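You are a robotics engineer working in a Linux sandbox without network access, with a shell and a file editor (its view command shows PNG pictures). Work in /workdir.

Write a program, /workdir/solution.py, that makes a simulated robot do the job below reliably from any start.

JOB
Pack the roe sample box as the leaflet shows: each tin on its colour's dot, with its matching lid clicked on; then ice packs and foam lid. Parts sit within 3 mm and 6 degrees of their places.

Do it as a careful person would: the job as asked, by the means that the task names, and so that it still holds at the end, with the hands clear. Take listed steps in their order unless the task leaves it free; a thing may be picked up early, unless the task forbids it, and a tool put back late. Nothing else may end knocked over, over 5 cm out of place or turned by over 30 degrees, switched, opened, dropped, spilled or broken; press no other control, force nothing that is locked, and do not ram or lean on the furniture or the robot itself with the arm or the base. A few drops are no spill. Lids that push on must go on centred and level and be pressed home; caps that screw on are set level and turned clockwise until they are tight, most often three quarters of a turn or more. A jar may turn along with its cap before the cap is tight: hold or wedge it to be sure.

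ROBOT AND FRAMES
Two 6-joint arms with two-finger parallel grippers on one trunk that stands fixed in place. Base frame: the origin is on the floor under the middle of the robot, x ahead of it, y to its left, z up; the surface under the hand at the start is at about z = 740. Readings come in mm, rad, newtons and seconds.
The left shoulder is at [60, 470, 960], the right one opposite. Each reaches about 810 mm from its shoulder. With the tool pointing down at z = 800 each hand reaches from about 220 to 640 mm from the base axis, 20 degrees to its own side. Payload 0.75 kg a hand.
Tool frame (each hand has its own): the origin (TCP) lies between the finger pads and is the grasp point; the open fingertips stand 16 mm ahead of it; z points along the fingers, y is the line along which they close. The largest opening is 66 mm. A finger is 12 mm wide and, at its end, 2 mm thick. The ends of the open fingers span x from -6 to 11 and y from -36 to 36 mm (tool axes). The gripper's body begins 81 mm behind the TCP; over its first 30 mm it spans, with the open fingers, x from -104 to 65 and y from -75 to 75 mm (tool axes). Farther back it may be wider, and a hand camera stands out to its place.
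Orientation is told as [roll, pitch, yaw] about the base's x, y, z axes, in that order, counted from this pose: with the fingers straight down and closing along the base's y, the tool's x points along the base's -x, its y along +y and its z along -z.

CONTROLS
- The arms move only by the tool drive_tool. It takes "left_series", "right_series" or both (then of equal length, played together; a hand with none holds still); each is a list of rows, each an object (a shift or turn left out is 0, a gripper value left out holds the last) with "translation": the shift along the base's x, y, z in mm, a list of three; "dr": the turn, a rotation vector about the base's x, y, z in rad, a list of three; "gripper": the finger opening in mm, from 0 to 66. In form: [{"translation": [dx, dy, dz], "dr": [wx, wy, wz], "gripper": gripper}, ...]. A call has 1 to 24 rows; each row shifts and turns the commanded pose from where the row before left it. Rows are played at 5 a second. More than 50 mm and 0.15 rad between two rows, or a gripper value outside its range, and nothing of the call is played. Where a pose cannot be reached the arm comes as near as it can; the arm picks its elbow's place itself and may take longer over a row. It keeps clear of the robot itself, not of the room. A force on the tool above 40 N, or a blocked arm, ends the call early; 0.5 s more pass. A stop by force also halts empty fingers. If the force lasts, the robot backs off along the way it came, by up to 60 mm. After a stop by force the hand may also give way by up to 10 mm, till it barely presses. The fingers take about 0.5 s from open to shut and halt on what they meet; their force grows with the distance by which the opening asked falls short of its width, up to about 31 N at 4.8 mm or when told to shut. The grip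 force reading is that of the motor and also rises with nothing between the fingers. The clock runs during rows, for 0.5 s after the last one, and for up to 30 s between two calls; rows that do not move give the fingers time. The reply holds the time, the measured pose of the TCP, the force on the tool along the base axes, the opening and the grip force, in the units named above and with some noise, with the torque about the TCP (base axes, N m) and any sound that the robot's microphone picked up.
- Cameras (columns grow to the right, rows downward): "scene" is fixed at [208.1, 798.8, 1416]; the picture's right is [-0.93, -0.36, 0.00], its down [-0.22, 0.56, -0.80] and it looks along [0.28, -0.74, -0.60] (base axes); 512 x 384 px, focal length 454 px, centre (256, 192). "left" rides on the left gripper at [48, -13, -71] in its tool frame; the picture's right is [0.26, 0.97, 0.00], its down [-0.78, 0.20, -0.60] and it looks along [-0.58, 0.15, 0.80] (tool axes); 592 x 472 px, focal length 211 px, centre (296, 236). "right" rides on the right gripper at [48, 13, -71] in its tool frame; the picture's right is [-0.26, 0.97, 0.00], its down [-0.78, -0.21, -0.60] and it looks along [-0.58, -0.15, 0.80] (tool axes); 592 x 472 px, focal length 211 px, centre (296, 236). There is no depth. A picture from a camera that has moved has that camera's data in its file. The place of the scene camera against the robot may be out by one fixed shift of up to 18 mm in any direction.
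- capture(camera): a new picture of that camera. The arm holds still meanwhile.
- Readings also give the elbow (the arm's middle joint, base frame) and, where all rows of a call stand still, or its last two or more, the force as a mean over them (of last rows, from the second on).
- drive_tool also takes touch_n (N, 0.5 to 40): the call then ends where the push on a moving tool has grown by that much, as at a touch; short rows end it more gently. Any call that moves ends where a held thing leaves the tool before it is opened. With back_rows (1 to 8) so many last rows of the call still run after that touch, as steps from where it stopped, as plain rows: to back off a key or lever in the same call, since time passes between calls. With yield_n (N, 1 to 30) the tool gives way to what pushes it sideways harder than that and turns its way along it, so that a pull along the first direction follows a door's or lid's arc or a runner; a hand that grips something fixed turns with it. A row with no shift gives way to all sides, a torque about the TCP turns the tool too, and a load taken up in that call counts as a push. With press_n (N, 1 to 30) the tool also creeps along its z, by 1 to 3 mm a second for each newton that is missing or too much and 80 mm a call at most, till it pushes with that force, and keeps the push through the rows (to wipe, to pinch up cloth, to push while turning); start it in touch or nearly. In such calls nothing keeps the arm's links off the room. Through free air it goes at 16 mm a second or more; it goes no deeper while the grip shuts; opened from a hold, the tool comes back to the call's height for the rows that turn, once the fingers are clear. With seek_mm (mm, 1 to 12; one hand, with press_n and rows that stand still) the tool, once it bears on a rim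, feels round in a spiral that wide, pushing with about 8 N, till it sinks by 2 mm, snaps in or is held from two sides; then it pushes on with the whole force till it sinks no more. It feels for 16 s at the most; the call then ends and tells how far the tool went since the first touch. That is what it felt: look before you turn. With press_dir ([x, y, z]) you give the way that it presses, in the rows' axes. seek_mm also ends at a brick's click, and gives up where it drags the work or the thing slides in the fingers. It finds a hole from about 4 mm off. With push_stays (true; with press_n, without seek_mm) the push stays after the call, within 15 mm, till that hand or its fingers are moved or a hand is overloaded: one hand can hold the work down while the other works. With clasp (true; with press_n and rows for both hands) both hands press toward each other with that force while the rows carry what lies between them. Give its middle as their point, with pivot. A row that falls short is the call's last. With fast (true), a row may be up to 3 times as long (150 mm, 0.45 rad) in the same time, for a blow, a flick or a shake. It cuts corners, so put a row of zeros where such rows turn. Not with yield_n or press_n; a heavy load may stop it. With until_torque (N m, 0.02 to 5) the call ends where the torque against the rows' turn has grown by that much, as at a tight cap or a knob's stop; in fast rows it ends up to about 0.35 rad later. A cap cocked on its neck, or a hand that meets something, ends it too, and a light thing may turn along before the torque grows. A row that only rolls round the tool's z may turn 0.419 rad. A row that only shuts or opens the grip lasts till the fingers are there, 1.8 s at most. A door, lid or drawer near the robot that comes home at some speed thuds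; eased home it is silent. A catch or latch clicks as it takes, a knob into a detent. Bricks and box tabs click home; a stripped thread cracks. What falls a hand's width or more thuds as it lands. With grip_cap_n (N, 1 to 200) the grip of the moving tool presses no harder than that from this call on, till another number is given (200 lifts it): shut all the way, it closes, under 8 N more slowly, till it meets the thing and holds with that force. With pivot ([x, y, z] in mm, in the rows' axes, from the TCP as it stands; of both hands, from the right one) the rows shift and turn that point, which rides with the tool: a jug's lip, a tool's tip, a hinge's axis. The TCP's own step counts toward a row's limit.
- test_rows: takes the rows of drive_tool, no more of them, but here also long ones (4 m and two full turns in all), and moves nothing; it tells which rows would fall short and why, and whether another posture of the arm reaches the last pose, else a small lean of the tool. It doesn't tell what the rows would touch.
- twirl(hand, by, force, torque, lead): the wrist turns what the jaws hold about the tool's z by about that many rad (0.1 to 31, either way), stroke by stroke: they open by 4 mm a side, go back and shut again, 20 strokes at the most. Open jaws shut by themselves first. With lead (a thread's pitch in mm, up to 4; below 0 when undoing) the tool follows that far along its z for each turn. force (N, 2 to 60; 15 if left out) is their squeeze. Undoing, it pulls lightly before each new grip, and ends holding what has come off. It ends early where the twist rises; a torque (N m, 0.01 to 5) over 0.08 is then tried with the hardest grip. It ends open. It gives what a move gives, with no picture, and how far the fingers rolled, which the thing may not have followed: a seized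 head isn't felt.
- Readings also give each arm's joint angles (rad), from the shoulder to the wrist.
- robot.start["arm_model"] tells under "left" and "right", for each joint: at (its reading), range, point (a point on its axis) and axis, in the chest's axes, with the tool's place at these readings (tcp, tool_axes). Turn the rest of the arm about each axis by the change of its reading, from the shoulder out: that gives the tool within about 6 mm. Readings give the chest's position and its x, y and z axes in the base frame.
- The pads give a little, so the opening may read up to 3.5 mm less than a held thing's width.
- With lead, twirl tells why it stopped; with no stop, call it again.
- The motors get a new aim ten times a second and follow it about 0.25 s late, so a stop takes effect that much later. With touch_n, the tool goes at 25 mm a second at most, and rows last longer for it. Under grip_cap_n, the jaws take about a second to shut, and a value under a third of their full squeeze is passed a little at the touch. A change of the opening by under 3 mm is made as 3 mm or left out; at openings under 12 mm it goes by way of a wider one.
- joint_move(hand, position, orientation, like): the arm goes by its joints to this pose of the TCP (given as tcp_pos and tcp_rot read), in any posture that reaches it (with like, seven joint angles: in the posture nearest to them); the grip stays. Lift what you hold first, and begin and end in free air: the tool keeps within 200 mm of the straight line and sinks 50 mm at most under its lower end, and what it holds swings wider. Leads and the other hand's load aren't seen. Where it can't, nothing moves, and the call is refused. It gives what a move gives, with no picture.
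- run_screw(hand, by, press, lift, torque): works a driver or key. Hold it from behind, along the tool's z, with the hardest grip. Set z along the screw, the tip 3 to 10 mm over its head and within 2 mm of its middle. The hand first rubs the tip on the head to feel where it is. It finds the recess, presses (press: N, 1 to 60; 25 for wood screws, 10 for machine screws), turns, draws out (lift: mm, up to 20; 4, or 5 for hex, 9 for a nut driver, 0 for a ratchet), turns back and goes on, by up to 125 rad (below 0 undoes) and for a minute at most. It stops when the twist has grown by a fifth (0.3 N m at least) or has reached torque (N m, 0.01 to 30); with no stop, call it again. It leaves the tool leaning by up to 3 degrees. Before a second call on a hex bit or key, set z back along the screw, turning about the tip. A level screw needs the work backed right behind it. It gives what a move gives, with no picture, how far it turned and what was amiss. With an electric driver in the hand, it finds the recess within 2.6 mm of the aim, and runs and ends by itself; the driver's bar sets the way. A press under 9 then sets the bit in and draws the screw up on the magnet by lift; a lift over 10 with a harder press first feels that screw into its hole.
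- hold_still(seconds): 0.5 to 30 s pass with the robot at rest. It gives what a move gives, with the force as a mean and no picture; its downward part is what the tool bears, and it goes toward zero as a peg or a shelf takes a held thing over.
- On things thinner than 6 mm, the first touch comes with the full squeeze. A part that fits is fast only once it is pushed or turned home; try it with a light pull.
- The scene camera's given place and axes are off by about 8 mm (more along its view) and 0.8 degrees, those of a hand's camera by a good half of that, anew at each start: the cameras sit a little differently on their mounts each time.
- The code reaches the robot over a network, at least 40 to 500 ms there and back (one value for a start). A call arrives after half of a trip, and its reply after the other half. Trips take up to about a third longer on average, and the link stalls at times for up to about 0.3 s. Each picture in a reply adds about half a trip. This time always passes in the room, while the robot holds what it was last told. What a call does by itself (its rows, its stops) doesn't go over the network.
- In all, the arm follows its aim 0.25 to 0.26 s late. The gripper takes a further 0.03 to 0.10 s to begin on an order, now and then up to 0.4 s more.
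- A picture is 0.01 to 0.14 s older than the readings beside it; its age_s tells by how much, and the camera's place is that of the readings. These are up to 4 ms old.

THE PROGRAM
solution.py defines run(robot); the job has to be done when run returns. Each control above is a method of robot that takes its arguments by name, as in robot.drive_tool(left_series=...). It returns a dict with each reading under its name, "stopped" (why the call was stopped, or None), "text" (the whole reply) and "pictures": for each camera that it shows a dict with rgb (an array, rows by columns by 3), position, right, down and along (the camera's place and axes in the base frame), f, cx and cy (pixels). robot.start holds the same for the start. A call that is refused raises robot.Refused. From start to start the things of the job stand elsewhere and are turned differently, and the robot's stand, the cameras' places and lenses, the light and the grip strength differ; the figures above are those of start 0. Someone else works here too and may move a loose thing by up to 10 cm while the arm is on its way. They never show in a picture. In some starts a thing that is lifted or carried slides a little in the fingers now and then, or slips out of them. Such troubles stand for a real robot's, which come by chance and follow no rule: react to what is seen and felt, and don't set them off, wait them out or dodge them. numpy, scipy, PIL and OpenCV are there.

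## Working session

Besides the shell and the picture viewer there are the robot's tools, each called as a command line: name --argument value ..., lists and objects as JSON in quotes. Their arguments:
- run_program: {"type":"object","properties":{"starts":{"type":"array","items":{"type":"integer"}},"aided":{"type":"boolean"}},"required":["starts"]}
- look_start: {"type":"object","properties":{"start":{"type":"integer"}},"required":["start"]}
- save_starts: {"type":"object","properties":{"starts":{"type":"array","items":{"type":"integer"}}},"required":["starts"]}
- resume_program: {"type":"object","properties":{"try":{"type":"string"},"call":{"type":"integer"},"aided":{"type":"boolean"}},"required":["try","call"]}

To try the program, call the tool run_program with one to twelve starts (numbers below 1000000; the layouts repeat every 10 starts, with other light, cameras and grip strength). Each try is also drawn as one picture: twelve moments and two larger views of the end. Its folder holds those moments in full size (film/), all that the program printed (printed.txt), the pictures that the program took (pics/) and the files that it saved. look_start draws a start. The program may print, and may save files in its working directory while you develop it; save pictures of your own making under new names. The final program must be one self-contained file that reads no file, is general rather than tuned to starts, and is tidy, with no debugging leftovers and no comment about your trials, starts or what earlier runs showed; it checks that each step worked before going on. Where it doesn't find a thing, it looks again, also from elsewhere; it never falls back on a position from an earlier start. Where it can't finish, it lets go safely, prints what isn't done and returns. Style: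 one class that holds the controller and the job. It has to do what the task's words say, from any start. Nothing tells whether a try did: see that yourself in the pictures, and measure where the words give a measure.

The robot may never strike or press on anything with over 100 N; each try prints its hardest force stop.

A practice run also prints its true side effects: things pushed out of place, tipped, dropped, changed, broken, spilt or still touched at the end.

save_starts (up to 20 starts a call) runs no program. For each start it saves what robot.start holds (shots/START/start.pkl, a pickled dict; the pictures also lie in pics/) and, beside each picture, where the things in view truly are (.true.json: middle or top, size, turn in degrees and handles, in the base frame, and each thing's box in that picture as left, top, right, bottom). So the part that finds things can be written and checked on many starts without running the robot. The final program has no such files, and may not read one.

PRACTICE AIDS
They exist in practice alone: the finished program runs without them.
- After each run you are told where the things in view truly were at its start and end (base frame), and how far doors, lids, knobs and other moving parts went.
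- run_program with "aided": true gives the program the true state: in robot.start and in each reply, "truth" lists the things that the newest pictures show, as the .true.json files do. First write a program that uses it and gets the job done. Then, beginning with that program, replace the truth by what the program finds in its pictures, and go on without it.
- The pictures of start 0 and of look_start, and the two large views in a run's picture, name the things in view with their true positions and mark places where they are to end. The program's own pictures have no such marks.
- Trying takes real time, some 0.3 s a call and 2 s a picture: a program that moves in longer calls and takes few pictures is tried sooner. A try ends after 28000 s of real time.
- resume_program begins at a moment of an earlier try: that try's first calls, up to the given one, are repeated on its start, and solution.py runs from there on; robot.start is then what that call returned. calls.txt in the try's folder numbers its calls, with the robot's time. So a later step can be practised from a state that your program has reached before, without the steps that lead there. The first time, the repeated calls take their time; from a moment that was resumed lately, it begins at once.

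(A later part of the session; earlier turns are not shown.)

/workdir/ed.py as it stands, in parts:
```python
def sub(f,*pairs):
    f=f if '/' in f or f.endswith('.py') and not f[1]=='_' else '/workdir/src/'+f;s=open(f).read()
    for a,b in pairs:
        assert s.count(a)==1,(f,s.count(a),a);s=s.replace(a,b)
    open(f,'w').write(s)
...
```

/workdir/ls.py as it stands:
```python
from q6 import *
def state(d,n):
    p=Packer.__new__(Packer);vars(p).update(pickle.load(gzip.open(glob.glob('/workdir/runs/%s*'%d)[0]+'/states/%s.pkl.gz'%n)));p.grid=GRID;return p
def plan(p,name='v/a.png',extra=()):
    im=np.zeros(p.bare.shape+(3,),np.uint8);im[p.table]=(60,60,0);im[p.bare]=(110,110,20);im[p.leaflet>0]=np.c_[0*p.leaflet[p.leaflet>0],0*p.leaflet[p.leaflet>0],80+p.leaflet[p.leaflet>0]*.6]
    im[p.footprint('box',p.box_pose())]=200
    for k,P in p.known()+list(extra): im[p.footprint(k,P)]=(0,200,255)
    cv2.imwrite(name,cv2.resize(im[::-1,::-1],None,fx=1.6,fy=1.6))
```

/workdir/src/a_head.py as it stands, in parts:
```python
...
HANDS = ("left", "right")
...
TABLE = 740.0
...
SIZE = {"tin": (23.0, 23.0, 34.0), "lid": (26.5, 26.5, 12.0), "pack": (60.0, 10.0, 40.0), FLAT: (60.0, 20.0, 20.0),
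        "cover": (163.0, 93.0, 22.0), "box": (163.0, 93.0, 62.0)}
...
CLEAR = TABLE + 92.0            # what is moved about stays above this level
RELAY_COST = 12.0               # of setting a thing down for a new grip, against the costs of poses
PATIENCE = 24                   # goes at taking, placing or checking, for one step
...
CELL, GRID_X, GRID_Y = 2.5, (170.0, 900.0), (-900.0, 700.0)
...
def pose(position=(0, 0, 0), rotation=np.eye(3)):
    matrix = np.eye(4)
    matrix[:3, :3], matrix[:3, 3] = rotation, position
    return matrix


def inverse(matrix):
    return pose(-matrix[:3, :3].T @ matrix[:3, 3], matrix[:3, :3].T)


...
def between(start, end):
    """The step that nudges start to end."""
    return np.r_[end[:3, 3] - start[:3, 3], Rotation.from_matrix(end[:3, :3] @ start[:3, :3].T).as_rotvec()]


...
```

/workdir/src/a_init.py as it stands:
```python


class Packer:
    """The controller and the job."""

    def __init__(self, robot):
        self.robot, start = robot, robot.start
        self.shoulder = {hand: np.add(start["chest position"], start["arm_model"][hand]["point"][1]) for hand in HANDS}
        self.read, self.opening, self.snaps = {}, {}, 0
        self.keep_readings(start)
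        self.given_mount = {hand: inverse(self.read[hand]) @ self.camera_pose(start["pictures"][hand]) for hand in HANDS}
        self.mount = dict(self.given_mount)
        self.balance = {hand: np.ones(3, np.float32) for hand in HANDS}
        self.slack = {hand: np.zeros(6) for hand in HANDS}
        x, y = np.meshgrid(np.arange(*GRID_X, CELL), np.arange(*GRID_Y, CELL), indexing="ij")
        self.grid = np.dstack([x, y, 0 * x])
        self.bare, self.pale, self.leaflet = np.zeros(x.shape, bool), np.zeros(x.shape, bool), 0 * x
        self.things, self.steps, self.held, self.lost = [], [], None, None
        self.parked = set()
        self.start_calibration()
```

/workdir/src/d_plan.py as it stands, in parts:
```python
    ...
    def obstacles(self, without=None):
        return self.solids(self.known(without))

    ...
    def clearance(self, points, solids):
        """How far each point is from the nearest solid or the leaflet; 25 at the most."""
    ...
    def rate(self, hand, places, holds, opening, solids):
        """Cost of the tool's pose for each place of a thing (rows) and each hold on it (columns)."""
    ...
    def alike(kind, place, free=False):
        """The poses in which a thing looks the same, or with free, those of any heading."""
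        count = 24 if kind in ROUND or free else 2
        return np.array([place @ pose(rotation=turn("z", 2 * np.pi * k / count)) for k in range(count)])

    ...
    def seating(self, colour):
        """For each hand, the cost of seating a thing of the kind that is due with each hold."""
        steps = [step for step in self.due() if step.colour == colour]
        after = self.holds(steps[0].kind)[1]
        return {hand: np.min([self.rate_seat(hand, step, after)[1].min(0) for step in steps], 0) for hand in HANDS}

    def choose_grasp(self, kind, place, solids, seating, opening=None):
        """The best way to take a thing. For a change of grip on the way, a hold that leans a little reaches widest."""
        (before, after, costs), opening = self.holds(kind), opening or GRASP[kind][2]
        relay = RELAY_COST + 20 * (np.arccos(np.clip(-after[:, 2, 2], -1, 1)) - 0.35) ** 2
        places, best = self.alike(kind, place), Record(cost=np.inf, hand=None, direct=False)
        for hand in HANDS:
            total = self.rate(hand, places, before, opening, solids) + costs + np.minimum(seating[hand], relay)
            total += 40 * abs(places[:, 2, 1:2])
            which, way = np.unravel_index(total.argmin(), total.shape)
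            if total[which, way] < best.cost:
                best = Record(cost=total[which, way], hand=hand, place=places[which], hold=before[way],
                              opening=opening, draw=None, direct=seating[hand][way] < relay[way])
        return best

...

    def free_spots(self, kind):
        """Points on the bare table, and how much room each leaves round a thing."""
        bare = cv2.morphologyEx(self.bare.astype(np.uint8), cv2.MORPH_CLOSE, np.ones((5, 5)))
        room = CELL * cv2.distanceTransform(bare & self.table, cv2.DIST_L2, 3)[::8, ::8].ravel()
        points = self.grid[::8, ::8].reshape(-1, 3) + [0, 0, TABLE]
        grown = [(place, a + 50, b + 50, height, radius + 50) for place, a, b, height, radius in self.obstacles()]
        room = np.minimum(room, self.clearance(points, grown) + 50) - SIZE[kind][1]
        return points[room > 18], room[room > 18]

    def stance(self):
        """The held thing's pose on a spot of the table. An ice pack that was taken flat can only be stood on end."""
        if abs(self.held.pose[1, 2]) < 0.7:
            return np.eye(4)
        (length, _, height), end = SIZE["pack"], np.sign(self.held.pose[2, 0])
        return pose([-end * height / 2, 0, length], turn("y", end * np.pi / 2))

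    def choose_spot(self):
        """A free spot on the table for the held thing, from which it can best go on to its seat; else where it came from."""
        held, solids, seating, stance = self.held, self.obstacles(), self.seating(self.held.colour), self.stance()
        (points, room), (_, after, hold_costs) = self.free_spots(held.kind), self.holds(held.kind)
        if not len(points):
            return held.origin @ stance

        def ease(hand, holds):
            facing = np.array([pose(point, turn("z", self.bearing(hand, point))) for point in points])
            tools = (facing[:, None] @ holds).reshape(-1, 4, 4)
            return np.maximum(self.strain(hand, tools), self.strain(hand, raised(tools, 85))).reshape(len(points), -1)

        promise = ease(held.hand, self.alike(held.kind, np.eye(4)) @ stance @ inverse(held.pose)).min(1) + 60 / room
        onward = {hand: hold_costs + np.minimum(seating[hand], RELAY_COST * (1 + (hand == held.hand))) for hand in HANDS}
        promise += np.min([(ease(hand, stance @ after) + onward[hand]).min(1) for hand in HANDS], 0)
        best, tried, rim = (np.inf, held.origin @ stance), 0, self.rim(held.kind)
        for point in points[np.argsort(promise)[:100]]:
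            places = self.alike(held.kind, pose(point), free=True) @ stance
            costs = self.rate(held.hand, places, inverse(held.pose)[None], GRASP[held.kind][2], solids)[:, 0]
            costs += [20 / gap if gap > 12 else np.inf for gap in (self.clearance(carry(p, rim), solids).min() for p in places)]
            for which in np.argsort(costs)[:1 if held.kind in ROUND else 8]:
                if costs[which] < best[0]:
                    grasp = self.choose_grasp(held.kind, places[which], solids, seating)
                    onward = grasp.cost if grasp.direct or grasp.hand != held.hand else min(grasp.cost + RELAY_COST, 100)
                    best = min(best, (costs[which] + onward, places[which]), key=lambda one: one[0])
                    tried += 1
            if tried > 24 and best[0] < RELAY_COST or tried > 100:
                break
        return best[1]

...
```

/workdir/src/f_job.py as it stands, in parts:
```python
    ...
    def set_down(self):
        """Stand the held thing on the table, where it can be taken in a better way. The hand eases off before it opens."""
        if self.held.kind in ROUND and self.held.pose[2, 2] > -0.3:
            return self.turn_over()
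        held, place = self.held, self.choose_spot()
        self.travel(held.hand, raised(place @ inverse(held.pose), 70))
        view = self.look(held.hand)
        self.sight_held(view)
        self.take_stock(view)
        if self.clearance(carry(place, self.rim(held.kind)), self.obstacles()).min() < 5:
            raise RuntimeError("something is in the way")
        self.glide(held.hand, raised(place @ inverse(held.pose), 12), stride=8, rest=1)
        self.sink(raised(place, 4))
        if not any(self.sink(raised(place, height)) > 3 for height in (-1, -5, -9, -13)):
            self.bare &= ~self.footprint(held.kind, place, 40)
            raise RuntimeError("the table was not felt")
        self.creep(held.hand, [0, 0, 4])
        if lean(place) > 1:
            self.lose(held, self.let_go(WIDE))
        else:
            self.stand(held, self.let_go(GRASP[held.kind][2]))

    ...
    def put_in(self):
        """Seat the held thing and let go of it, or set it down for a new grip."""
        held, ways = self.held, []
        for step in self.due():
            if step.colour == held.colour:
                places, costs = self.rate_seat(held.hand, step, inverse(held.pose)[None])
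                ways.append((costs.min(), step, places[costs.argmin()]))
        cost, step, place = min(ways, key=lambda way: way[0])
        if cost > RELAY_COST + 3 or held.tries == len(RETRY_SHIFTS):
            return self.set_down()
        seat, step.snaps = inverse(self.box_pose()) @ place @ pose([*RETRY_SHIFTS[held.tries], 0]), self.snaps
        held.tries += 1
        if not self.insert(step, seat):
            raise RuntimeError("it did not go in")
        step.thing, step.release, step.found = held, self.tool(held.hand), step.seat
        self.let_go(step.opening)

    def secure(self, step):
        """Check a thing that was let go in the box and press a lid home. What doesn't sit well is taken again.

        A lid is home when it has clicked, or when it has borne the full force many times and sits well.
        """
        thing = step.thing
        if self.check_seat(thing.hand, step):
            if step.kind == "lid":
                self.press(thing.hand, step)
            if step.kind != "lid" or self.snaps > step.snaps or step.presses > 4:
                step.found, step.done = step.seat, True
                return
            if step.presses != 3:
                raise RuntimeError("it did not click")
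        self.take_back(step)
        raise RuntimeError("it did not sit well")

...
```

View /workdir/v/b.png

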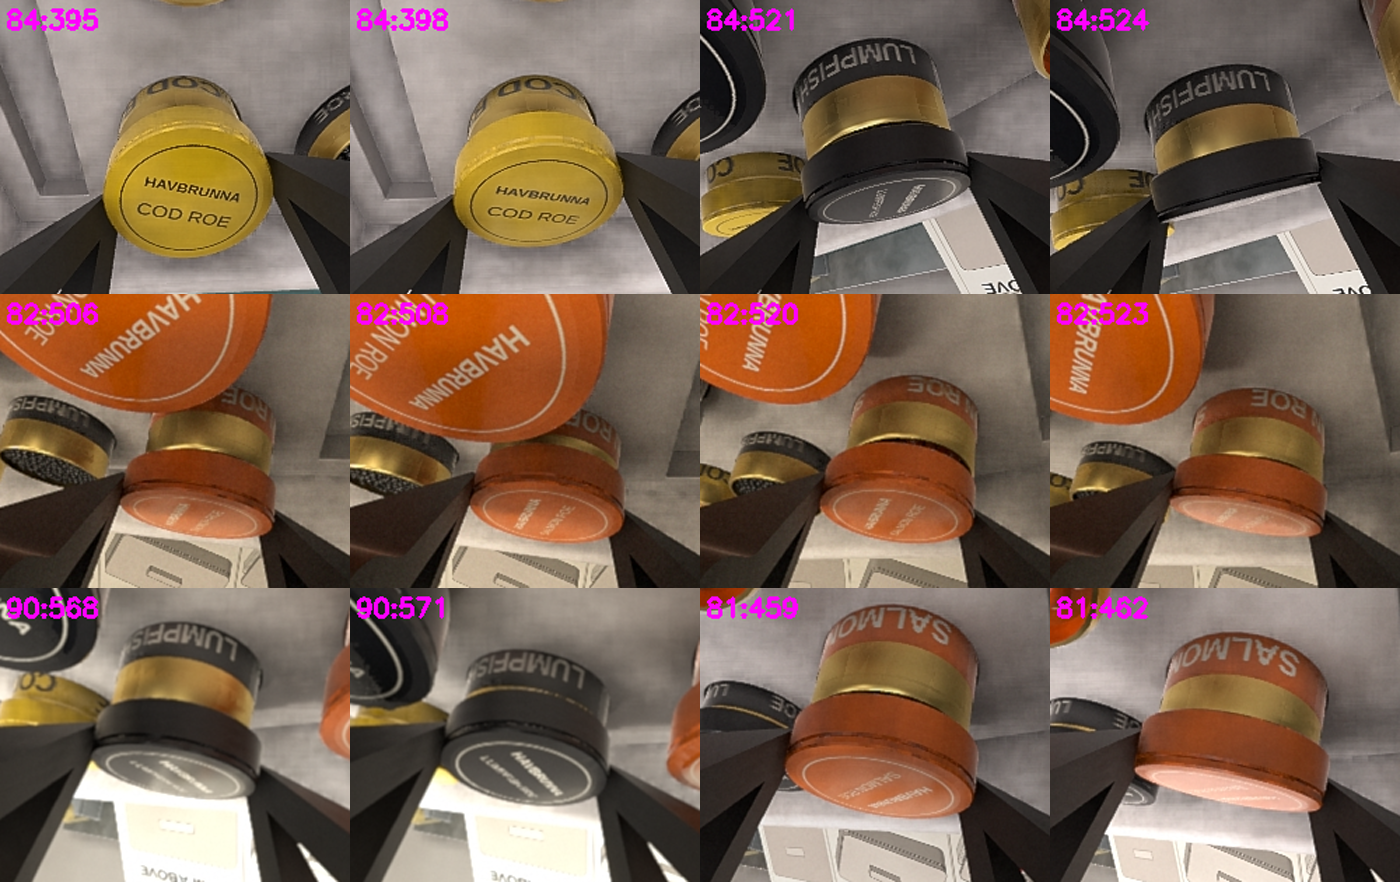

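View /workdir/v/a.png

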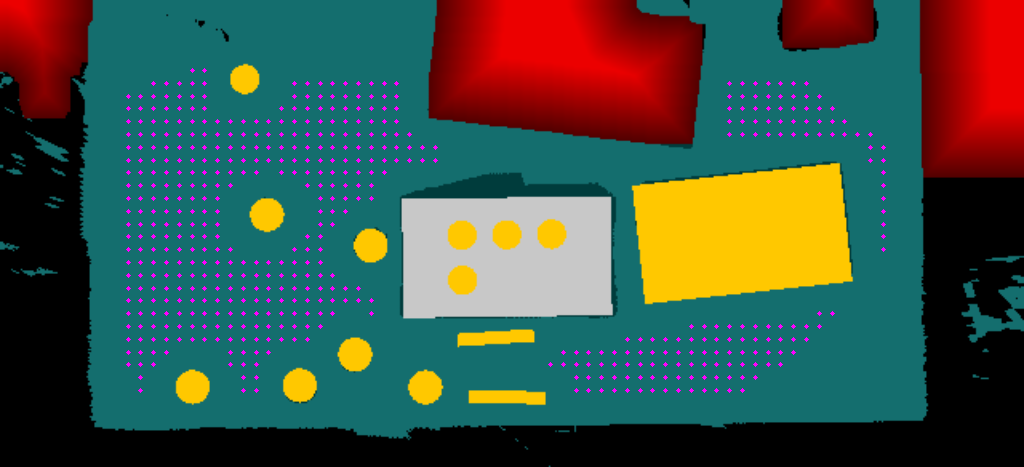

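```bash
cd /workdir && grep -n "RELAY_COST" src/*.py | cut -c1-170; cat > /tmp/e.py <<'EOF'
from ed import sub,between
between('d_plan.py','    def free_spots(self, kind):','    def stance(self):','''    def free_spots(self, kind):
        """Points on the bare table, the roomiest of each small square, and how much room each leaves round a thing."""
        bare = cv2.morphologyEx(self.bare.astype(np.uint8), cv2.MORPH_CLOSE, np.ones((5, 5)))
        room = CELL * cv2.distanceTransform(bare & self.table, cv2.DIST_L2, 5)[::2, ::2].ravel()
        points = self.grid[::2, ::2].reshape(-1, 3) + [0, 0, TABLE]
        grown = [(place, a + 50, b + 50, height, radius + 50) for place, a, b, height, radius in self.obstacles()]
        room = np.minimum(room, self.clearance(points, grown) + 50) - SIZE[kind][1]
        roomy = np.argsort(-room)[:(room > 14).sum()]
        best = roomy[np.unique(points[roomy, :2] // 20, axis=0, return_index=True)[1]]
        return points[best], room[best]

''')
sub('d_plan.py',("relay = RELAY_COST + 20 *","relay = self.relay_cost + 20 *"),
("np.minimum(seating[hand], RELAY_COST * (1 + (hand == held.hand)))","np.minimum(seating[hand], self.relay_cost * (1 + (hand == held.hand)))"),
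("min(grasp.cost + RELAY_COST, 100)","min(grasp.cost + self.relay_cost, 200)"))
sub('f_job.py',("if cost > RELAY_COST + 3 or","if cost > self.relay_cost + 3 or"),
("""        held, place = self.held, self.choose_spot()
""","""        self.relay_cost = 2 * RELAY_COST
        held, place = self.held, self.choose_spot()
"""),
("step.found, step.done = step.seat, True\n","step.found, step.done, self.relay_cost = step.seat, True, RELAY_COST\n"))
sub('a_init.py',("self.parked = set()","self.parked, self.relay_cost = set(), RELAY_COST"))
sub('a_head.py',("# of setting a thing down for a new grip, against the costs of poses","# of setting a thing down for a new grip, against the costs of poses; a second time, double"))
EOF
PYTHONPATH=/workdir:$PYTHONPATH python3 /tmp/e.py; cat > /tmp/t.py <<'EOF'
from ls import *
for n in (287,309):
    p=state('048_start88',n);p.relay_cost=24;t0=time.time();s=p.choose_spot();print(n,s[:2,3],time.time()-t0)
p=state('048_start88',287);p.relay_cost=1e3
pts,room=p.free_spots('tin');seating=p.seating('yellow');sol=p.obstacles();print({h:np.round(seating[h],1) for h in HANDS})
for x,r in zip(pts,room):
    if abs(x[1])<260 and x[0]<560:
        g=p.choose_grasp('tin',pose(x),sol,seating);c=p.rate('left',p.alike('tin',pose(x)),inverse(p.held.pose)[None],66,sol).min()
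        if g.cost<100 and c<100: print(x[:2],round(r),g.hand,round(g.cost,1),round(c,1),end=' | ')
EOF
OMP_NUM_THREADS=1 PYTHONPATH=/workdir:$PYTHONPATH python3 /tmp/t.py
```

```text
src/a_head.py:59:RELAY_COST = 12.0               # of setting a thing down for a new grip, against the costs of poses
src/d_plan.py:122:        relay = RELAY_COST + 20 * (np.arccos(np.clip(-after[:, 2, 2], -1, 1)) - 0.35) ** 2
src/d_plan.py:186:        onward = {hand: hold_costs + np.minimum(seating[hand], RELAY_COST * (1 + (hand == held.hand))) for hand in HANDS}
src/d_plan.py:196:                    onward = grasp.cost if grasp.direct or grasp.hand != held.hand else min(grasp.cost + RELAY_COST, 100)
src/d_plan.py:199:            if tried > 24 and best[0] < RELAY_COST or tried > 100:
src/f_job.py:263:        if cost > RELAY_COST + 3 or held.tries == len(RETRY_SHIFTS):
287 [360.  55.] 1.5566987991333008
309 [360.  55.] 1.6027421951293945
{'left': array([inf, inf, inf, inf, inf, inf, inf, inf, inf, inf, inf, inf, inf, inf, inf, inf]), 'right': array([1. , 1. , 1. , 1.1, 1.3, 1.5, 2. , 2.5, 4.1, 6.9, inf, inf, inf, inf, inf, inf])}
[275.  85.] 15 right 2.3 1.3 | [275. 115.] 20 right 2.8 1.3 | [275. 135.] 20 right 3.5 1.4 | [275. 140.] 20 right 3.7 1.5 | [275. 160.] 20 right 4.5 1.6 | [295.  80.] 15 right 2.2 1.1 | [280. 110.] 24 right 2.8 1.3 | [280. 120.] 20 right 3.1 1.4 | [280. 155.] 16 right 4.5 1.7 | [280. 165.] 18 right 4.9 1.8 | [315.  75.] 15 right 2.2 1.1 | [300.  80.] 15 right 2.2 1.1 | [300. 100.] 15 right 2.5 1.2 | [ 325. -120.] 14 right 1.6 6.4 | [335.  60.] 15 right 2.2 1.3 | [320.  80.] 15 right 2.3 1.1 | [355.  25.] 15 right 3.5 0.9 | [355.  55.] 15 right 2.6 1.0 | [355.  70.] 22 right 2.8 1.1 | [355.  80.] 15 right 2.9 1.0 | [360.  25.] 18 right 3.2 1.0 | [360.  55.] 19 right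 2.6 0.9 | [360.  75.] 19 right 3.1 1.0 | [360.  80.] 16 right 3.2 1.0 | [415. 155.] 22 right 9.4 1.0 | 
```

```bash
cd /workdir && ls && ls keep && cat build.py && wc -l src/*.py && awk 'length>132{print FILENAME": "FNR": "length}' src/*.py
```

```text
base.py
build.py
c1.py
c10.py
c11.py
c2.py
c3.py
c4.py
c5.py
c6.py
c7.py
c8.py
c9.py
cl.py
dev.py
e1.py
e2.py
e3.py
e4.py
ed.py
f1.py
f2.py
f3.py
f4.py
f5.py
f6.py
f7.py
f8.py
f9.py
g1.py
g2.py
g3.py
g4.py
g5.py
geo.py
h1.py
h2.py
jf.py
keep
log.txt
ls.py
mont.py
o2.py
off.py
pics
ps.py
q1.py
q10.py
q2.py
q3.py
q4.py
q5.py
q6.py
q7.py
q8.py
q9.py
rec.py
resume.txt
runs
s1.py
s2.py
shots
sl.py
slip.py
sm.py
solution.py
src
st.py
st2.py
start0
sv.py
t1.py
t2.py
t3.py
t4.py
t5.py
t6.py
t7.py
t8.py
t9.py
tr.py
truth.py
u1.py
u10.py
u11.py
u2.py
u3.py
u4.py
u5.py
u6.py
u7.py
u8.py
u9.py
v
w1.py
w2.py
w3.py
w4.py
w5.py
x1.py
x10.py
x11.py
x12.py
x13.py
x2.py
x3.py
x4.py
x4b.py
x5.py
x6.py
x7.py
x8.py
x9.py
src_021
src_025
src_031
src_032
src_040
src_044
src_048
import sys,glob
def source(dev=True):
    s=''.join(open(f).read() for f in sorted(glob.glob('/workdir/src/*.py')));k="spread, good.mean(), good.sum(), shown.mean()\n";assert s.count(k)==1
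    return s.replace(k,k+"            result.pixels, result.good, result.edges, result.res = pixels, good, edges[shown], np.where(strong, offsets - slopes @ change, np.nan)\n") if dev else s
if __name__=='__main__':
    open('/workdir/solution.py','w').write(source(len(sys.argv)>1)+''.join('\n\n'+open(f).read() for f in sys.argv[1:]))
   151 src/a_head.py
    21 src/a_init.py
   410 src/b_see.py
   211 src/b_things.py
   179 src/c_move.py
   215 src/d_plan.py
    74 src/e_survey.py
   307 src/f_job.py
   227 src/g_lost.py
    54 src/h_work.py
  1849 total
```

```bash
cd /workdir && cat src/a_head.py src/a_init.py && diff -r keep/src_048 src
```

```text
"""Pack the roe sample box: tins, their lids, the ice packs, the foam lid.

Lengths are in mm, angles in rad. A pose is a 4 x 4 matrix. A thing's own frame
stands in the middle of its underside, with x along its length.
"""
from collections import Counter
from contextlib import suppress
from itertools import product
from types import SimpleNamespace as Record

import cv2
import numpy as np
from scipy.spatial.transform import Rotation

HANDS = ("left", "right")
UPPER_ARM, FOREARM, HAND_LENGTH = np.array([60.0, 0.0, 300.0]), 300.0, 199.7
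TOOL_DOWN = np.diag([-1.0, 1.0, -1.0, 1.0])
FLANGE = np.array([[0.0, 0.0, 1.0], [0.0, 1.0, 0.0], [-1.0, 0.0, 0.0]])
TIP = 16.0                      # the fingertips stand this far ahead of the TCP
WIDE = 66.0                     # largest opening
SLACK = np.array([2.0, 11.0, 6.5, 1.5, 3.0, 2.0]) * 1e-3    # by which friction keeps each joint behind its aim
STIFFNESS = np.array([43.0, 265.0, 227.0, 11.0, 37.0, 10.0])  # of the joints, N m per rad
JOINT_LOW, JOINT_HIGH = np.array([[-2.0, -1.0, 0.5, -1.9, 0.22, -2.7], [2.0, 1.18, 2.85, 1.9, 2.05, 2.7]])

# The table's level defines the height in the world frame; the arms are calibrated to it.
TABLE = 740.0
FLAT = "pack lying flat"        # a fallen ice pack is sought and taken as a kind of its own
# Half length, half width and height.
SIZE = {"tin": (23.0, 23.0, 34.0), "lid": (26.5, 26.5, 12.0), "pack": (60.0, 10.0, 40.0), FLAT: (60.0, 20.0, 20.0),
        "cover": (163.0, 93.0, 22.0), "box": (163.0, 93.0, 62.0)}
ROUND, PACKS, COLOURS = ("tin", "lid"), ("pack", FLAT), ("orange", "black", "yellow")
NAMES = {"tin": "tin", "lid": "tin lid", "pack": "ice pack", "cover": "foam lid"}
MARK = {"tin": 21.5, "lid": 21.15}  # radius of the sharpest ring on top: a tin's mouth, a lid's print
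UNDERSIDE = {"tin": 21.5, "lid": 23.3}  # the same below: a tin's base, a lid's mouth
LABEL = (3.0, 21.8)             # heights of the edges of a tin's label
BOX_WALL, BOX_FLOOR, BOX_DECK, BOX_ROUNDING = 16.0, 14.0, 26.0, 6.0
BLOCK_ROUNDING = 1.1            # of the edges of ice packs and foam lid
POCKETS = [(x, y) for x in (-70.0, 0.0, 70.0) for y in (-35.0, 35.0)]
POCKET_RADIUS, DOT_RADIUS = 23.7, 15.7
SLOTS, SLOT_SIZE = (-122.0, 122.0), (10.8, 60.8)
HANDLE = (50.0, 13.0, 44.0)     # of the foam lid ("cover")
PLUG = 7.0                      # of the foam lid, below its plate
# Height of the fingertips on a thing, its width there, and the opening to take it with.
GRASP = {"tin": (22.0, 46.0, WIDE), "lid": (5.0, 53.0, WIDE), "pack": (31.0, 20.0, 44.0), FLAT: (7.0, 40.0, 62.0),
         "cover": (30.0, 25.0, 56.0)}
FULL_GRIP, FOAM_GRIP = 200, 9   # limits of the grip in N
# Where a fingertip bears on a thing to draw it toward its -x, so that it neither swerves nor tips.
DRAW = {"tin": (20.0, 0.0, 34.0), "lid": (0.0, 0.0, 12.0), "pack": (-38.0, 0.0, 40.0), FLAT: (-38.0, 0.0, 20.0),
        "cover": (-120.0, 0.0, 22.0)}
# Height of a thing's seat in the box, how deep it sinks into it, and by how much the fingers open there.
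SEAT = {"tin": (14.0, 12.0, 10.0), "lid": (38.0, 10.7, 7.0), "pack": (14.0, 12.0, 5.0), "cover": (62.0 - PLUG, PLUG, 30.0)}
# How far a dropped thing tends to stray and to spin, and how much it may lean.
STRAY = {"tin": (120, 0, np.pi), "lid": (120, 0, np.pi), "pack": (90, 0.6, 1.0), FLAT: (90, 0.8, 1.0), "cover": (70, 0.25, 0.45)}
# Searches for a dropped thing: the camera's height, the least merit of a find, and whether the whole table is scoured first.
SEARCHES = ((260, 150, False), (330, 90, False), (260, 90, True), (210, 60, False))
OVERTURNED = ((90, 5), (110, 5), (135, 0), (160, 0), (180, 0))  # holds on a fallen tin or lid: lean in degrees, slide
RETRY_SHIFTS = [(0, 0), (-1.5, 0), (1.5, 0)]   # of the aim at a seat; along the camera's view, where sight is least sure
CLEAR = TABLE + 92.0            # what is moved about stays above this level
RELAY_COST = 12.0               # of setting a thing down for a new grip, against the costs of poses; a second time, double
PATIENCE = 24                   # goes at taking, placing or checking, for one step
LEAFLET_SLOPE, LEAFLET_HEIGHT = 2.5, 260.0

# Grid of the views from above.
CELL, GRID_X, GRID_Y = 2.5, (170.0, 900.0), (-900.0, 700.0)


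def turn(axis, angle):
    return Rotation.from_rotvec(np.eye(3)["xyz".index(axis)] * angle).as_matrix()


def pose(position=(0, 0, 0), rotation=np.eye(3)):
    matrix = np.eye(4)
    matrix[:3, :3], matrix[:3, 3] = rotation, position
    return matrix


def inverse(matrix):
    return pose(-matrix[:3, :3].T @ matrix[:3, 3], matrix[:3, :3].T)


def carry(matrix, points):
    return np.asarray(points, float) @ matrix[:3, :3].T + matrix[:3, 3]


def nudge(matrix, step):
    """The pose shifted by step[:3] and turned about its own origin by step[3:] (world axes)."""
    return pose(matrix[:3, 3] + step[:3], Rotation.from_rotvec(step[3:]).as_matrix() @ matrix[:3, :3])


def between(start, end):
    """The step that nudges start to end."""
    return np.r_[end[:3, 3] - start[:3, 3], Rotation.from_matrix(end[:3, :3] @ start[:3, :3].T).as_rotvec()]


def play_about(place, pivot, sizes):
    """The covariance of a nudge to a pose that may shift along its own axes, and turn about them at a pivot."""
    effect = np.kron(np.eye(2), place[:3, :3])
    effect[:3, 3:] = np.cross(place[:3, :3].T, place[:3, 3] - pivot).T
    return effect * np.square(sizes) @ effect.T


def heading(matrix):
    return np.arctan2(matrix[1, 0], matrix[0, 0])


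def lean(matrix):
    return np.arccos(np.clip(matrix[2, 2], -1, 1))


def distance(one, other):
    return np.linalg.norm(one[:2, 3] - other[:2, 3])


def upright(matrix, height):
    return pose([*matrix[:2, 3], height], turn("z", heading(matrix)))


def raised(matrix, height):
    return pose([0, 0, height]) @ matrix


def pointing(tip, bearing, tilt, side=0.0):
    """The tool with its fingertips at a point, leaning from straight down toward a bearing."""
    axes = turn("z", bearing) @ turn("x", side) @ turn("y", -tilt) @ TOOL_DOWN[:3, :3]
    return pose(np.asarray(tip, float) - TIP * axes[:, 2], axes)


def wrap(angle, period=2 * np.pi):
    return (angle + period / 2) % period - period / 2


def ring(x, y, z, radius, count=48, thin=False):
    """Points on a level circle, each with its tangent and whether it is a thin line or an edge (seven columns)."""
    a = np.arange(count) * 2 * np.pi / count
    return np.c_[x + radius * np.cos(a), y + radius * np.sin(a), z + 0 * a, -np.sin(a), np.cos(a), 0 * a, thin + 0 * a]


def line(start, end, count, inset=0.0, way=1):
    """Points on a straight edge, in the same form."""
    start, end = np.array(start, float), np.array(end, float)
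    length = np.linalg.norm(end - start)
    along = np.linspace(inset, length - inset, count)[:, None] / length
    return np.c_[start + along * (end - start), np.tile([*(way * (end - start) / length), 0], (count, 1))]


def corners(a, b, z):
    return np.array([[a, b, z], [-a, b, z], [-a, -b, z], [a, -b, z]], float)


FLIP = pose([0, 0, SIZE["tin"][2]], turn("x", np.pi))   # turns a tin over where it is
PLINTH = (pose([-20, 0, TABLE]), 200, 700, 145, 0)      # the robot's own platform, as an obstacle


class Packer:
    """The controller and the job."""

    def __init__(self, robot):
        self.robot, start = robot, robot.start
        self.shoulder = {hand: np.add(start["chest position"], start["arm_model"][hand]["point"][1]) for hand in HANDS}
        self.read, self.opening, self.snaps = {}, {}, 0
        self.keep_readings(start)
        self.given_mount = {hand: inverse(self.read[hand]) @ self.camera_pose(start["pictures"][hand]) for hand in HANDS}
        self.mount = dict(self.given_mount)
        self.balance = {hand: np.ones(3, np.float32) for hand in HANDS}
        self.slack = {hand: np.zeros(6) for hand in HANDS}
        x, y = np.meshgrid(np.arange(*GRID_X, CELL), np.arange(*GRID_Y, CELL), indexing="ij")
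        self.grid = np.dstack([x, y, 0 * x])
        self.bare, self.pale, self.leaflet = np.zeros(x.shape, bool), np.zeros(x.shape, bool), 0 * x
        self.things, self.steps, self.held, self.lost = [], [], None, None
        self.parked, self.relay_cost = set(), RELAY_COST
        self.start_calibration()

diff -r keep/src_048/a_head.py src/a_head.py
59c59
< RELAY_COST = 12.0               # of setting a thing down for a new grip, against the costs of poses
---
> RELAY_COST = 12.0               # of setting a thing down for a new grip, against the costs of poses; a second time, double
diff -r keep/src_048/a_init.py src/a_init.py
19c19
<         self.parked = set()
---
>         self.parked, self.relay_cost = set(), RELAY_COST
diff -r keep/src_048/d_plan.py src/d_plan.py
122c122
<         relay = RELAY_COST + 20 * (np.arccos(np.clip(-after[:, 2, 2], -1, 1)) - 0.35) ** 2
---
>         relay = self.relay_cost + 20 * (np.arccos(np.clip(-after[:, 2, 2], -1, 1)) - 0.35) ** 2
158c158
<         """Points on the bare table, and how much room each leaves round a thing."""
---
>         """Points on the bare table, the roomiest of each small square, and how much room each leaves round a thing."""
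160,161c160,161
<         room = CELL * cv2.distanceTransform(bare & self.table, cv2.DIST_L2, 3)[::8, ::8].ravel()
<         points = self.grid[::8, ::8].reshape(-1, 3) + [0, 0, TABLE]
---
>         room = CELL * cv2.distanceTransform(bare & self.table, cv2.DIST_L2, 5)[::2, ::2].ravel()
>         points = self.grid[::2, ::2].reshape(-1, 3) + [0, 0, TABLE]
164c164,166
<         return points[room > 18], room[room > 18]
---
>         roomy = np.argsort(-room)[:(room > 14).sum()]
>         best = roomy[np.unique(points[roomy, :2] // 20, axis=0, return_index=True)[1]]
>         return points[best], room[best]
186c188
<         onward = {hand: hold_costs + np.minimum(seating[hand], RELAY_COST * (1 + (hand == held.hand))) for hand in HANDS}
---
>         onward = {hand: hold_costs + np.minimum(seating[hand], self.relay_cost * (1 + (hand == held.hand))) for hand in HANDS}
196c198
<                     onward = grasp.cost if grasp.direct or grasp.hand != held.hand else min(grasp.cost + RELAY_COST, 100)
---
>                     onward = grasp.cost if grasp.direct or grasp.hand != held.hand else min(grasp.cost + self.relay_cost, 200)
diff -r keep/src_048/f_job.py src/f_job.py
121a122
>         self.relay_cost = 2 * RELAY_COST
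263c264
<         if cost > RELAY_COST + 3 or held.tries == len(RETRY_SHIFTS):
---
>         if cost > self.relay_cost + 3 or held.tries == len(RETRY_SHIFTS):
282c283
<                 step.found, step.done = step.seat, True
---
>                 step.found, step.done, self.relay_cost = step.seat, True, RELAY_COST
```

```bash
cd /workdir && cp -r src keep/src_049 && python3 build.py dev.py x4.py && python3 -c "import ast;ast.parse(open('solution.py').read())" && cat x4.py dev.py | head -120 && cat sm.py
```

```text
def run(robot):
    import traceback
    r=Tap(robot);p=Packer(r);instrument(p,r)
    try: p.work()
    except Exception as e: log(traceback.format_exc());print(r.n,repr(e))
    print(r.n,'done',sum(s.done for s in p.steps))
import pickle,time,copy
np.set_printoptions(suppress=True,linewidth=200,precision=2)
class Tap:
    def __init__(s,robot): s.r=robot;s.start=robot.start;s.Refused=robot.Refused;s.n=0;s.f=open('calls.pkl','wb');pickle.dump(s.start,s.f);s.last=s.start
    def __getattr__(s,name):
        def call(**k):
            rep=getattr(s.r,name)(**k);s.n+=1;s.last=rep
            slim={a:b for a,b in rep.items() if a!='pictures'};slim['pictures']={c:{a:(cv2.imencode('.png',b)[1] if a=='rgb' else b) for a,b in p.items()} for c,p in rep.get('pictures',{}).items()}
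            pickle.dump((name,k,slim),s.f);s.f.flush();return rep
        return call
LOG=open('log.txt','w')
def log(*a): print(*a,file=LOG,flush=True)
def hold_pose(at,yaw,tilt):
    R=turn('z',yaw)@turn('y',-tilt)@TOOL_DOWN[:3,:3]
    return pose(np.array(at,float)-TIP*R[:,2],R)
def up(p,z): return nudge(p,np.array([0,0,z,0,0,0.]))
def save_state(p):
    import types
    pickle.dump({k:v for k,v in vars(p).items() if k not in('robot','reply') and not isinstance(v,types.FunctionType)},open('state.pkl','wb'))
def instrument(p,r):
    D=[1,1,1,57.3,57.3,57.3];stack=[]
    def wrapm(name,pre=None,post=None):
        f=getattr(p,name)
        def g(*a,**k):
            if pre: log(r.n,name,pre(*a,**k))
            try: o=f(*a,**k)
            except Exception as e:
                if pre: log(r.n,name,'RAISED',repr(e))
                raise
            if post:
                s=post(o,*a,**k)
                if s is not None: log(r.n,' ',name,s)
            return o
        setattr(p,name,g)
    def F(h): return 'F%s op%.1f %s %s'%(np.array(p.reply[h+'_wrist_force']).round(),p.opening[h],(p.reply['stopped'] or '')[:90],' '.join(l for l in p.reply['text'].split('\n') if 'heard' in l.lower()))
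    def truth_rel(kind,at):
        T=r.last.get('truth')
        if not T: return ''
        T=T['things'] if isinstance(T,dict) else T
        B=[t for t in T if 'sample' in t['name']]
        if not B: return ''
        c=np.array(B[0]['centre'][:2]+[740.]);e=at-p.box_pose()[:3,3]+[0,0,SIZE[kind][2]/2 if kind!='cover' else 22]
        C=[t for t in T if {'tin':'roe tin','lid':'tin lid','pack':'pack','cover':'box lid'}[kind] in t['name']]
        if not C: return ''
        m=min(C,key=lambda t:np.linalg.norm(t['centre']-c-e));return 'est-true %s'%(e-(m['centre']-c)).round(1)
    last={}
    FF=open('fits.pkl','wb')
    def fitpost(o,view,kind,*a,**k):
        if kind!='fingers' and not cur.get('mute'): pickle.dump((r.n,kind,{a:getattr(view,a) for a in ('hand','camera','f','centre','opening','read')},{a:b for a,b in vars(o).items()},p.mount,p.balance),FF);FF.flush()
        if kind not in last or o.count>last[kind].count: last[kind]=o
    def q(kind):
        o=last.pop(kind,None);return '-' if o is None else '%.2f/%d'%(o.share,o.count)
    wrapm('fit',post=fitpost);wrapm('look',post=lambda o,*a:last.clear())
    cur={}
    def inspre(step,seat): cur['step']=step;return '%s %s %s'%(step.kind,step.seat[:2,3],p.held.hand)
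    def alignpost(o):
        c=p.carrying();s=p.box_pose()@cur['step'].seat;h=p.held.hand;ax=turn('z',p.bearing(h,c[:3,3]))
        return '%s box %s cont %s held %s rel(rad,tan,z) %s lean %.1f yaw %.1f inhand %s %s'%(o,q('box'),q('contents'),q(p.held.kind),((c-s)[:3,3]@ax).round(1),np.degrees(lean(c)),np.degrees(wrap(heading(c)-heading(s),np.pi)),p.held.pose[:3,3].round(1),truth_rel(p.held.kind,c[:3,3]))
    wrapm('insert',inspre,lambda o,*a:o);wrapm('align',post=alignpost)
    wrapm('enter_seat',post=lambda o,s,i:'%s lean %.1f'%(o,np.degrees(lean(p.carrying()))))
    wrapm('sink',post=lambda o,g:'%s %s'%((between(g,p.carrying())*D).round(1),F(p.held.hand)))
    wrapm('choose_thing',post=lambda o:'%s %s %s %s cost %.1f tilt %.0f'%(o[1].kind,o[1].colour,o[1].pose[:2,3].round(),o[0].hand,o[0].cost,np.degrees(np.arccos(-o[0].hold[2,2]*.999999))))
    wrapm('pick',lambda:'',lambda o:p.held and 'held %s op %.1f'%(p.held.pose[:3,3].round(1),p.opening[p.held.hand]))
    wrapm('learn',post=lambda o,v,f:'%s %.2f/%d/%.2f sur %.1f step %s'%(f.kind,f.share,f.count,f.shown,f.surprise,(f.step*D).round(1)) if hasattr(f,'kind') else None)
    wrapm('lower',post=lambda o,h,g,**k:'%s %s %s'%(o,(between(g,p.tool(h))*D).round(1),F(h)))
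    wrapm('set_down',lambda:'');wrapm('choose_spot',post=lambda o:None if o is None else o[:2,3])
    wrapm('draw',lambda h,t,ho,l:(h,l,(t.pose@ho)[2,:3]));wrapm('press',lambda h,s:cur.update(press=s) or p.snaps>s.snaps,lambda o,h,s:cur.update(press=0) or ('clicked' if p.snaps>s.snaps else 'False'))
    wrapm('creep',post=lambda o,h,*a,**k:'%s %s'%(((p.tool(h)[:3,3]-(p.box_pose()@cur['press'].seat)[:3,3])).round(1),F(h)) if cur.get('press') else None)
    wrapm('sight_seated',post=lambda o,v,s:'box %s top %s %s %s'%(q('box'),q(s.kind+' top'),None if o is None else (between(s.seat,o)*D).round(1),'' if o is None else truth_rel(s.kind,(p.box_pose()@o)[:3,3])))
    wrapm('detour',post=lambda o,h,pa:'back %.0f up %.0f'%(max(distance(a,b) for a,b in zip(o,pa)),max(a[2,3]-b[2,3] for a,b in zip(o,pa))) if max(abs(a-b).max() for a,b in zip(o,pa))>1 else None)
    wrapm('cross',post=lambda o,h,g:'miss %s'%(between(p.tool(h),g)*D).round(0) if np.linalg.norm(between(p.tool(h),g)*[1,1,1,150,150,150])>22 else None)
    g0=p.go_on
    def go_on(go):
        try: g0(go)
        except (RuntimeError,ValueError) as e: log(r.n,'recover',repr(e));raise
    p.go_on=go_on
    wrapm('look_round',lambda x,*a:x)
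    def lostpre(l,c):
        import gzip,types
        d={k:v for k,v in vars(p).items() if k not in('robot','reply','grid','lost') and not isinstance(v,types.FunctionType)}
        V=[Record(**{**{k:x for k,x in vars(v).items() if k not in('masks','boxed')},'rgb':v.rgb.astype(np.float16)}) for v in l.views]
        pickle.dump((d,Record(**{**vars(l),'views':V,'centre':c}),TR[-400:]),gzip.open('lost_%d.pkl.gz'%r.n,'wb',1));cur['mute']=1;return l.kind,l.colour,len(V)
    def lostpost(o,l,c):
        cur['mute']=0;me,P,k=o;c=carry(P,[0,0,22 if k=='cover' else SIZE[k][2]/2]);C=[t for t in TR[-40:] if {'tin':'roe tin','lid':'tin lid','pack':'pack',FLAT:'pack','cover':'box lid'}[k] in t['name'] and (l.colour or '') in t['name']]
        m=min(C[::-1],key=lambda t:np.linalg.norm(t['centre']-c)) if C else None
        return '%s merit %.0f at %s inbox %s lean %.0f true %s'%(k,me,c.round(),carry(inverse(p.box_pose()),c).round(),np.degrees(lean(P)),m and (m['centre'],m['tilt']))
    TR=[]
    def capt(o,h):
        t=r.last.get('truth') or [];TR.extend(t['things'] if isinstance(t,dict) else t)
    wrapm('capture',post=capt);wrapm('spot_lost',lostpre,lostpost);wrapm('turn_over',lambda:'');wrapm('scour',post=lambda o,l:o);wrapm('lose',lambda t,x:(t.kind,x[:3,3].round()))
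    wrapm('approach',lambda g,t,s:'%s hold %.0f op %.0f cost %.1f'%(g.hand,np.degrees(np.arccos(-g.hold[2,2]*.999999)),g.opening,g.cost))
    wrapm('sight_fallen',post=lambda o,v,l,s:'%s %s'%(q(l.kind),(between(l.pose,o)*D).round(1)));wrapm('survey',lambda *a:a)
    wrapm('play',post=lambda o,h,*a,**k:F(h) if o or 'heard' in p.reply['text'] else None)
import sys,re,glob,collections
for d in sorted(sum((glob.glob('/workdir/runs/%s*'%a) for a in sys.argv[1:]),[])):
    L=open(d+'/log.txt').read().split('\n');out=[];cur=None
    for l in L:
        w=l.split()
        if len(w)<2: continue
        if w[1]=='choose_thing': out.append('|%s %s%s%s%s'%(w[0],w[2][0].upper(),w[3][0] if w[3]!='None' else '',[x for x in w if x in('left','right')][0][0],w[-1]))
        elif w[1]=='recover': out.append('!'+'-'.join(l.split("'")[1].split()[-2:]))
        elif w[1]=='set_down' and 'RAISED' not in l: out.append('sd')
        elif w[1]=='play': out.append('seek' if 'sank' in l or 'felt' in l or 'feel' in l else '' if 'heard: snap' in l and 'stopped' not in l else 'PLAY('+l.split('op',1)[1][5:70].strip()+')')
        elif w[1]=='draw': out.append('DRAW')
        elif w[1]=='survey': out.append('SURVEY')
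        elif '   press False' in l: out.append('noclick')
        elif 'Error' in l and 'RAISED' not in l: out.append(l[:80])
    print(d[-11:],' '.join(x for x in out if x)[:int(1500)])
```

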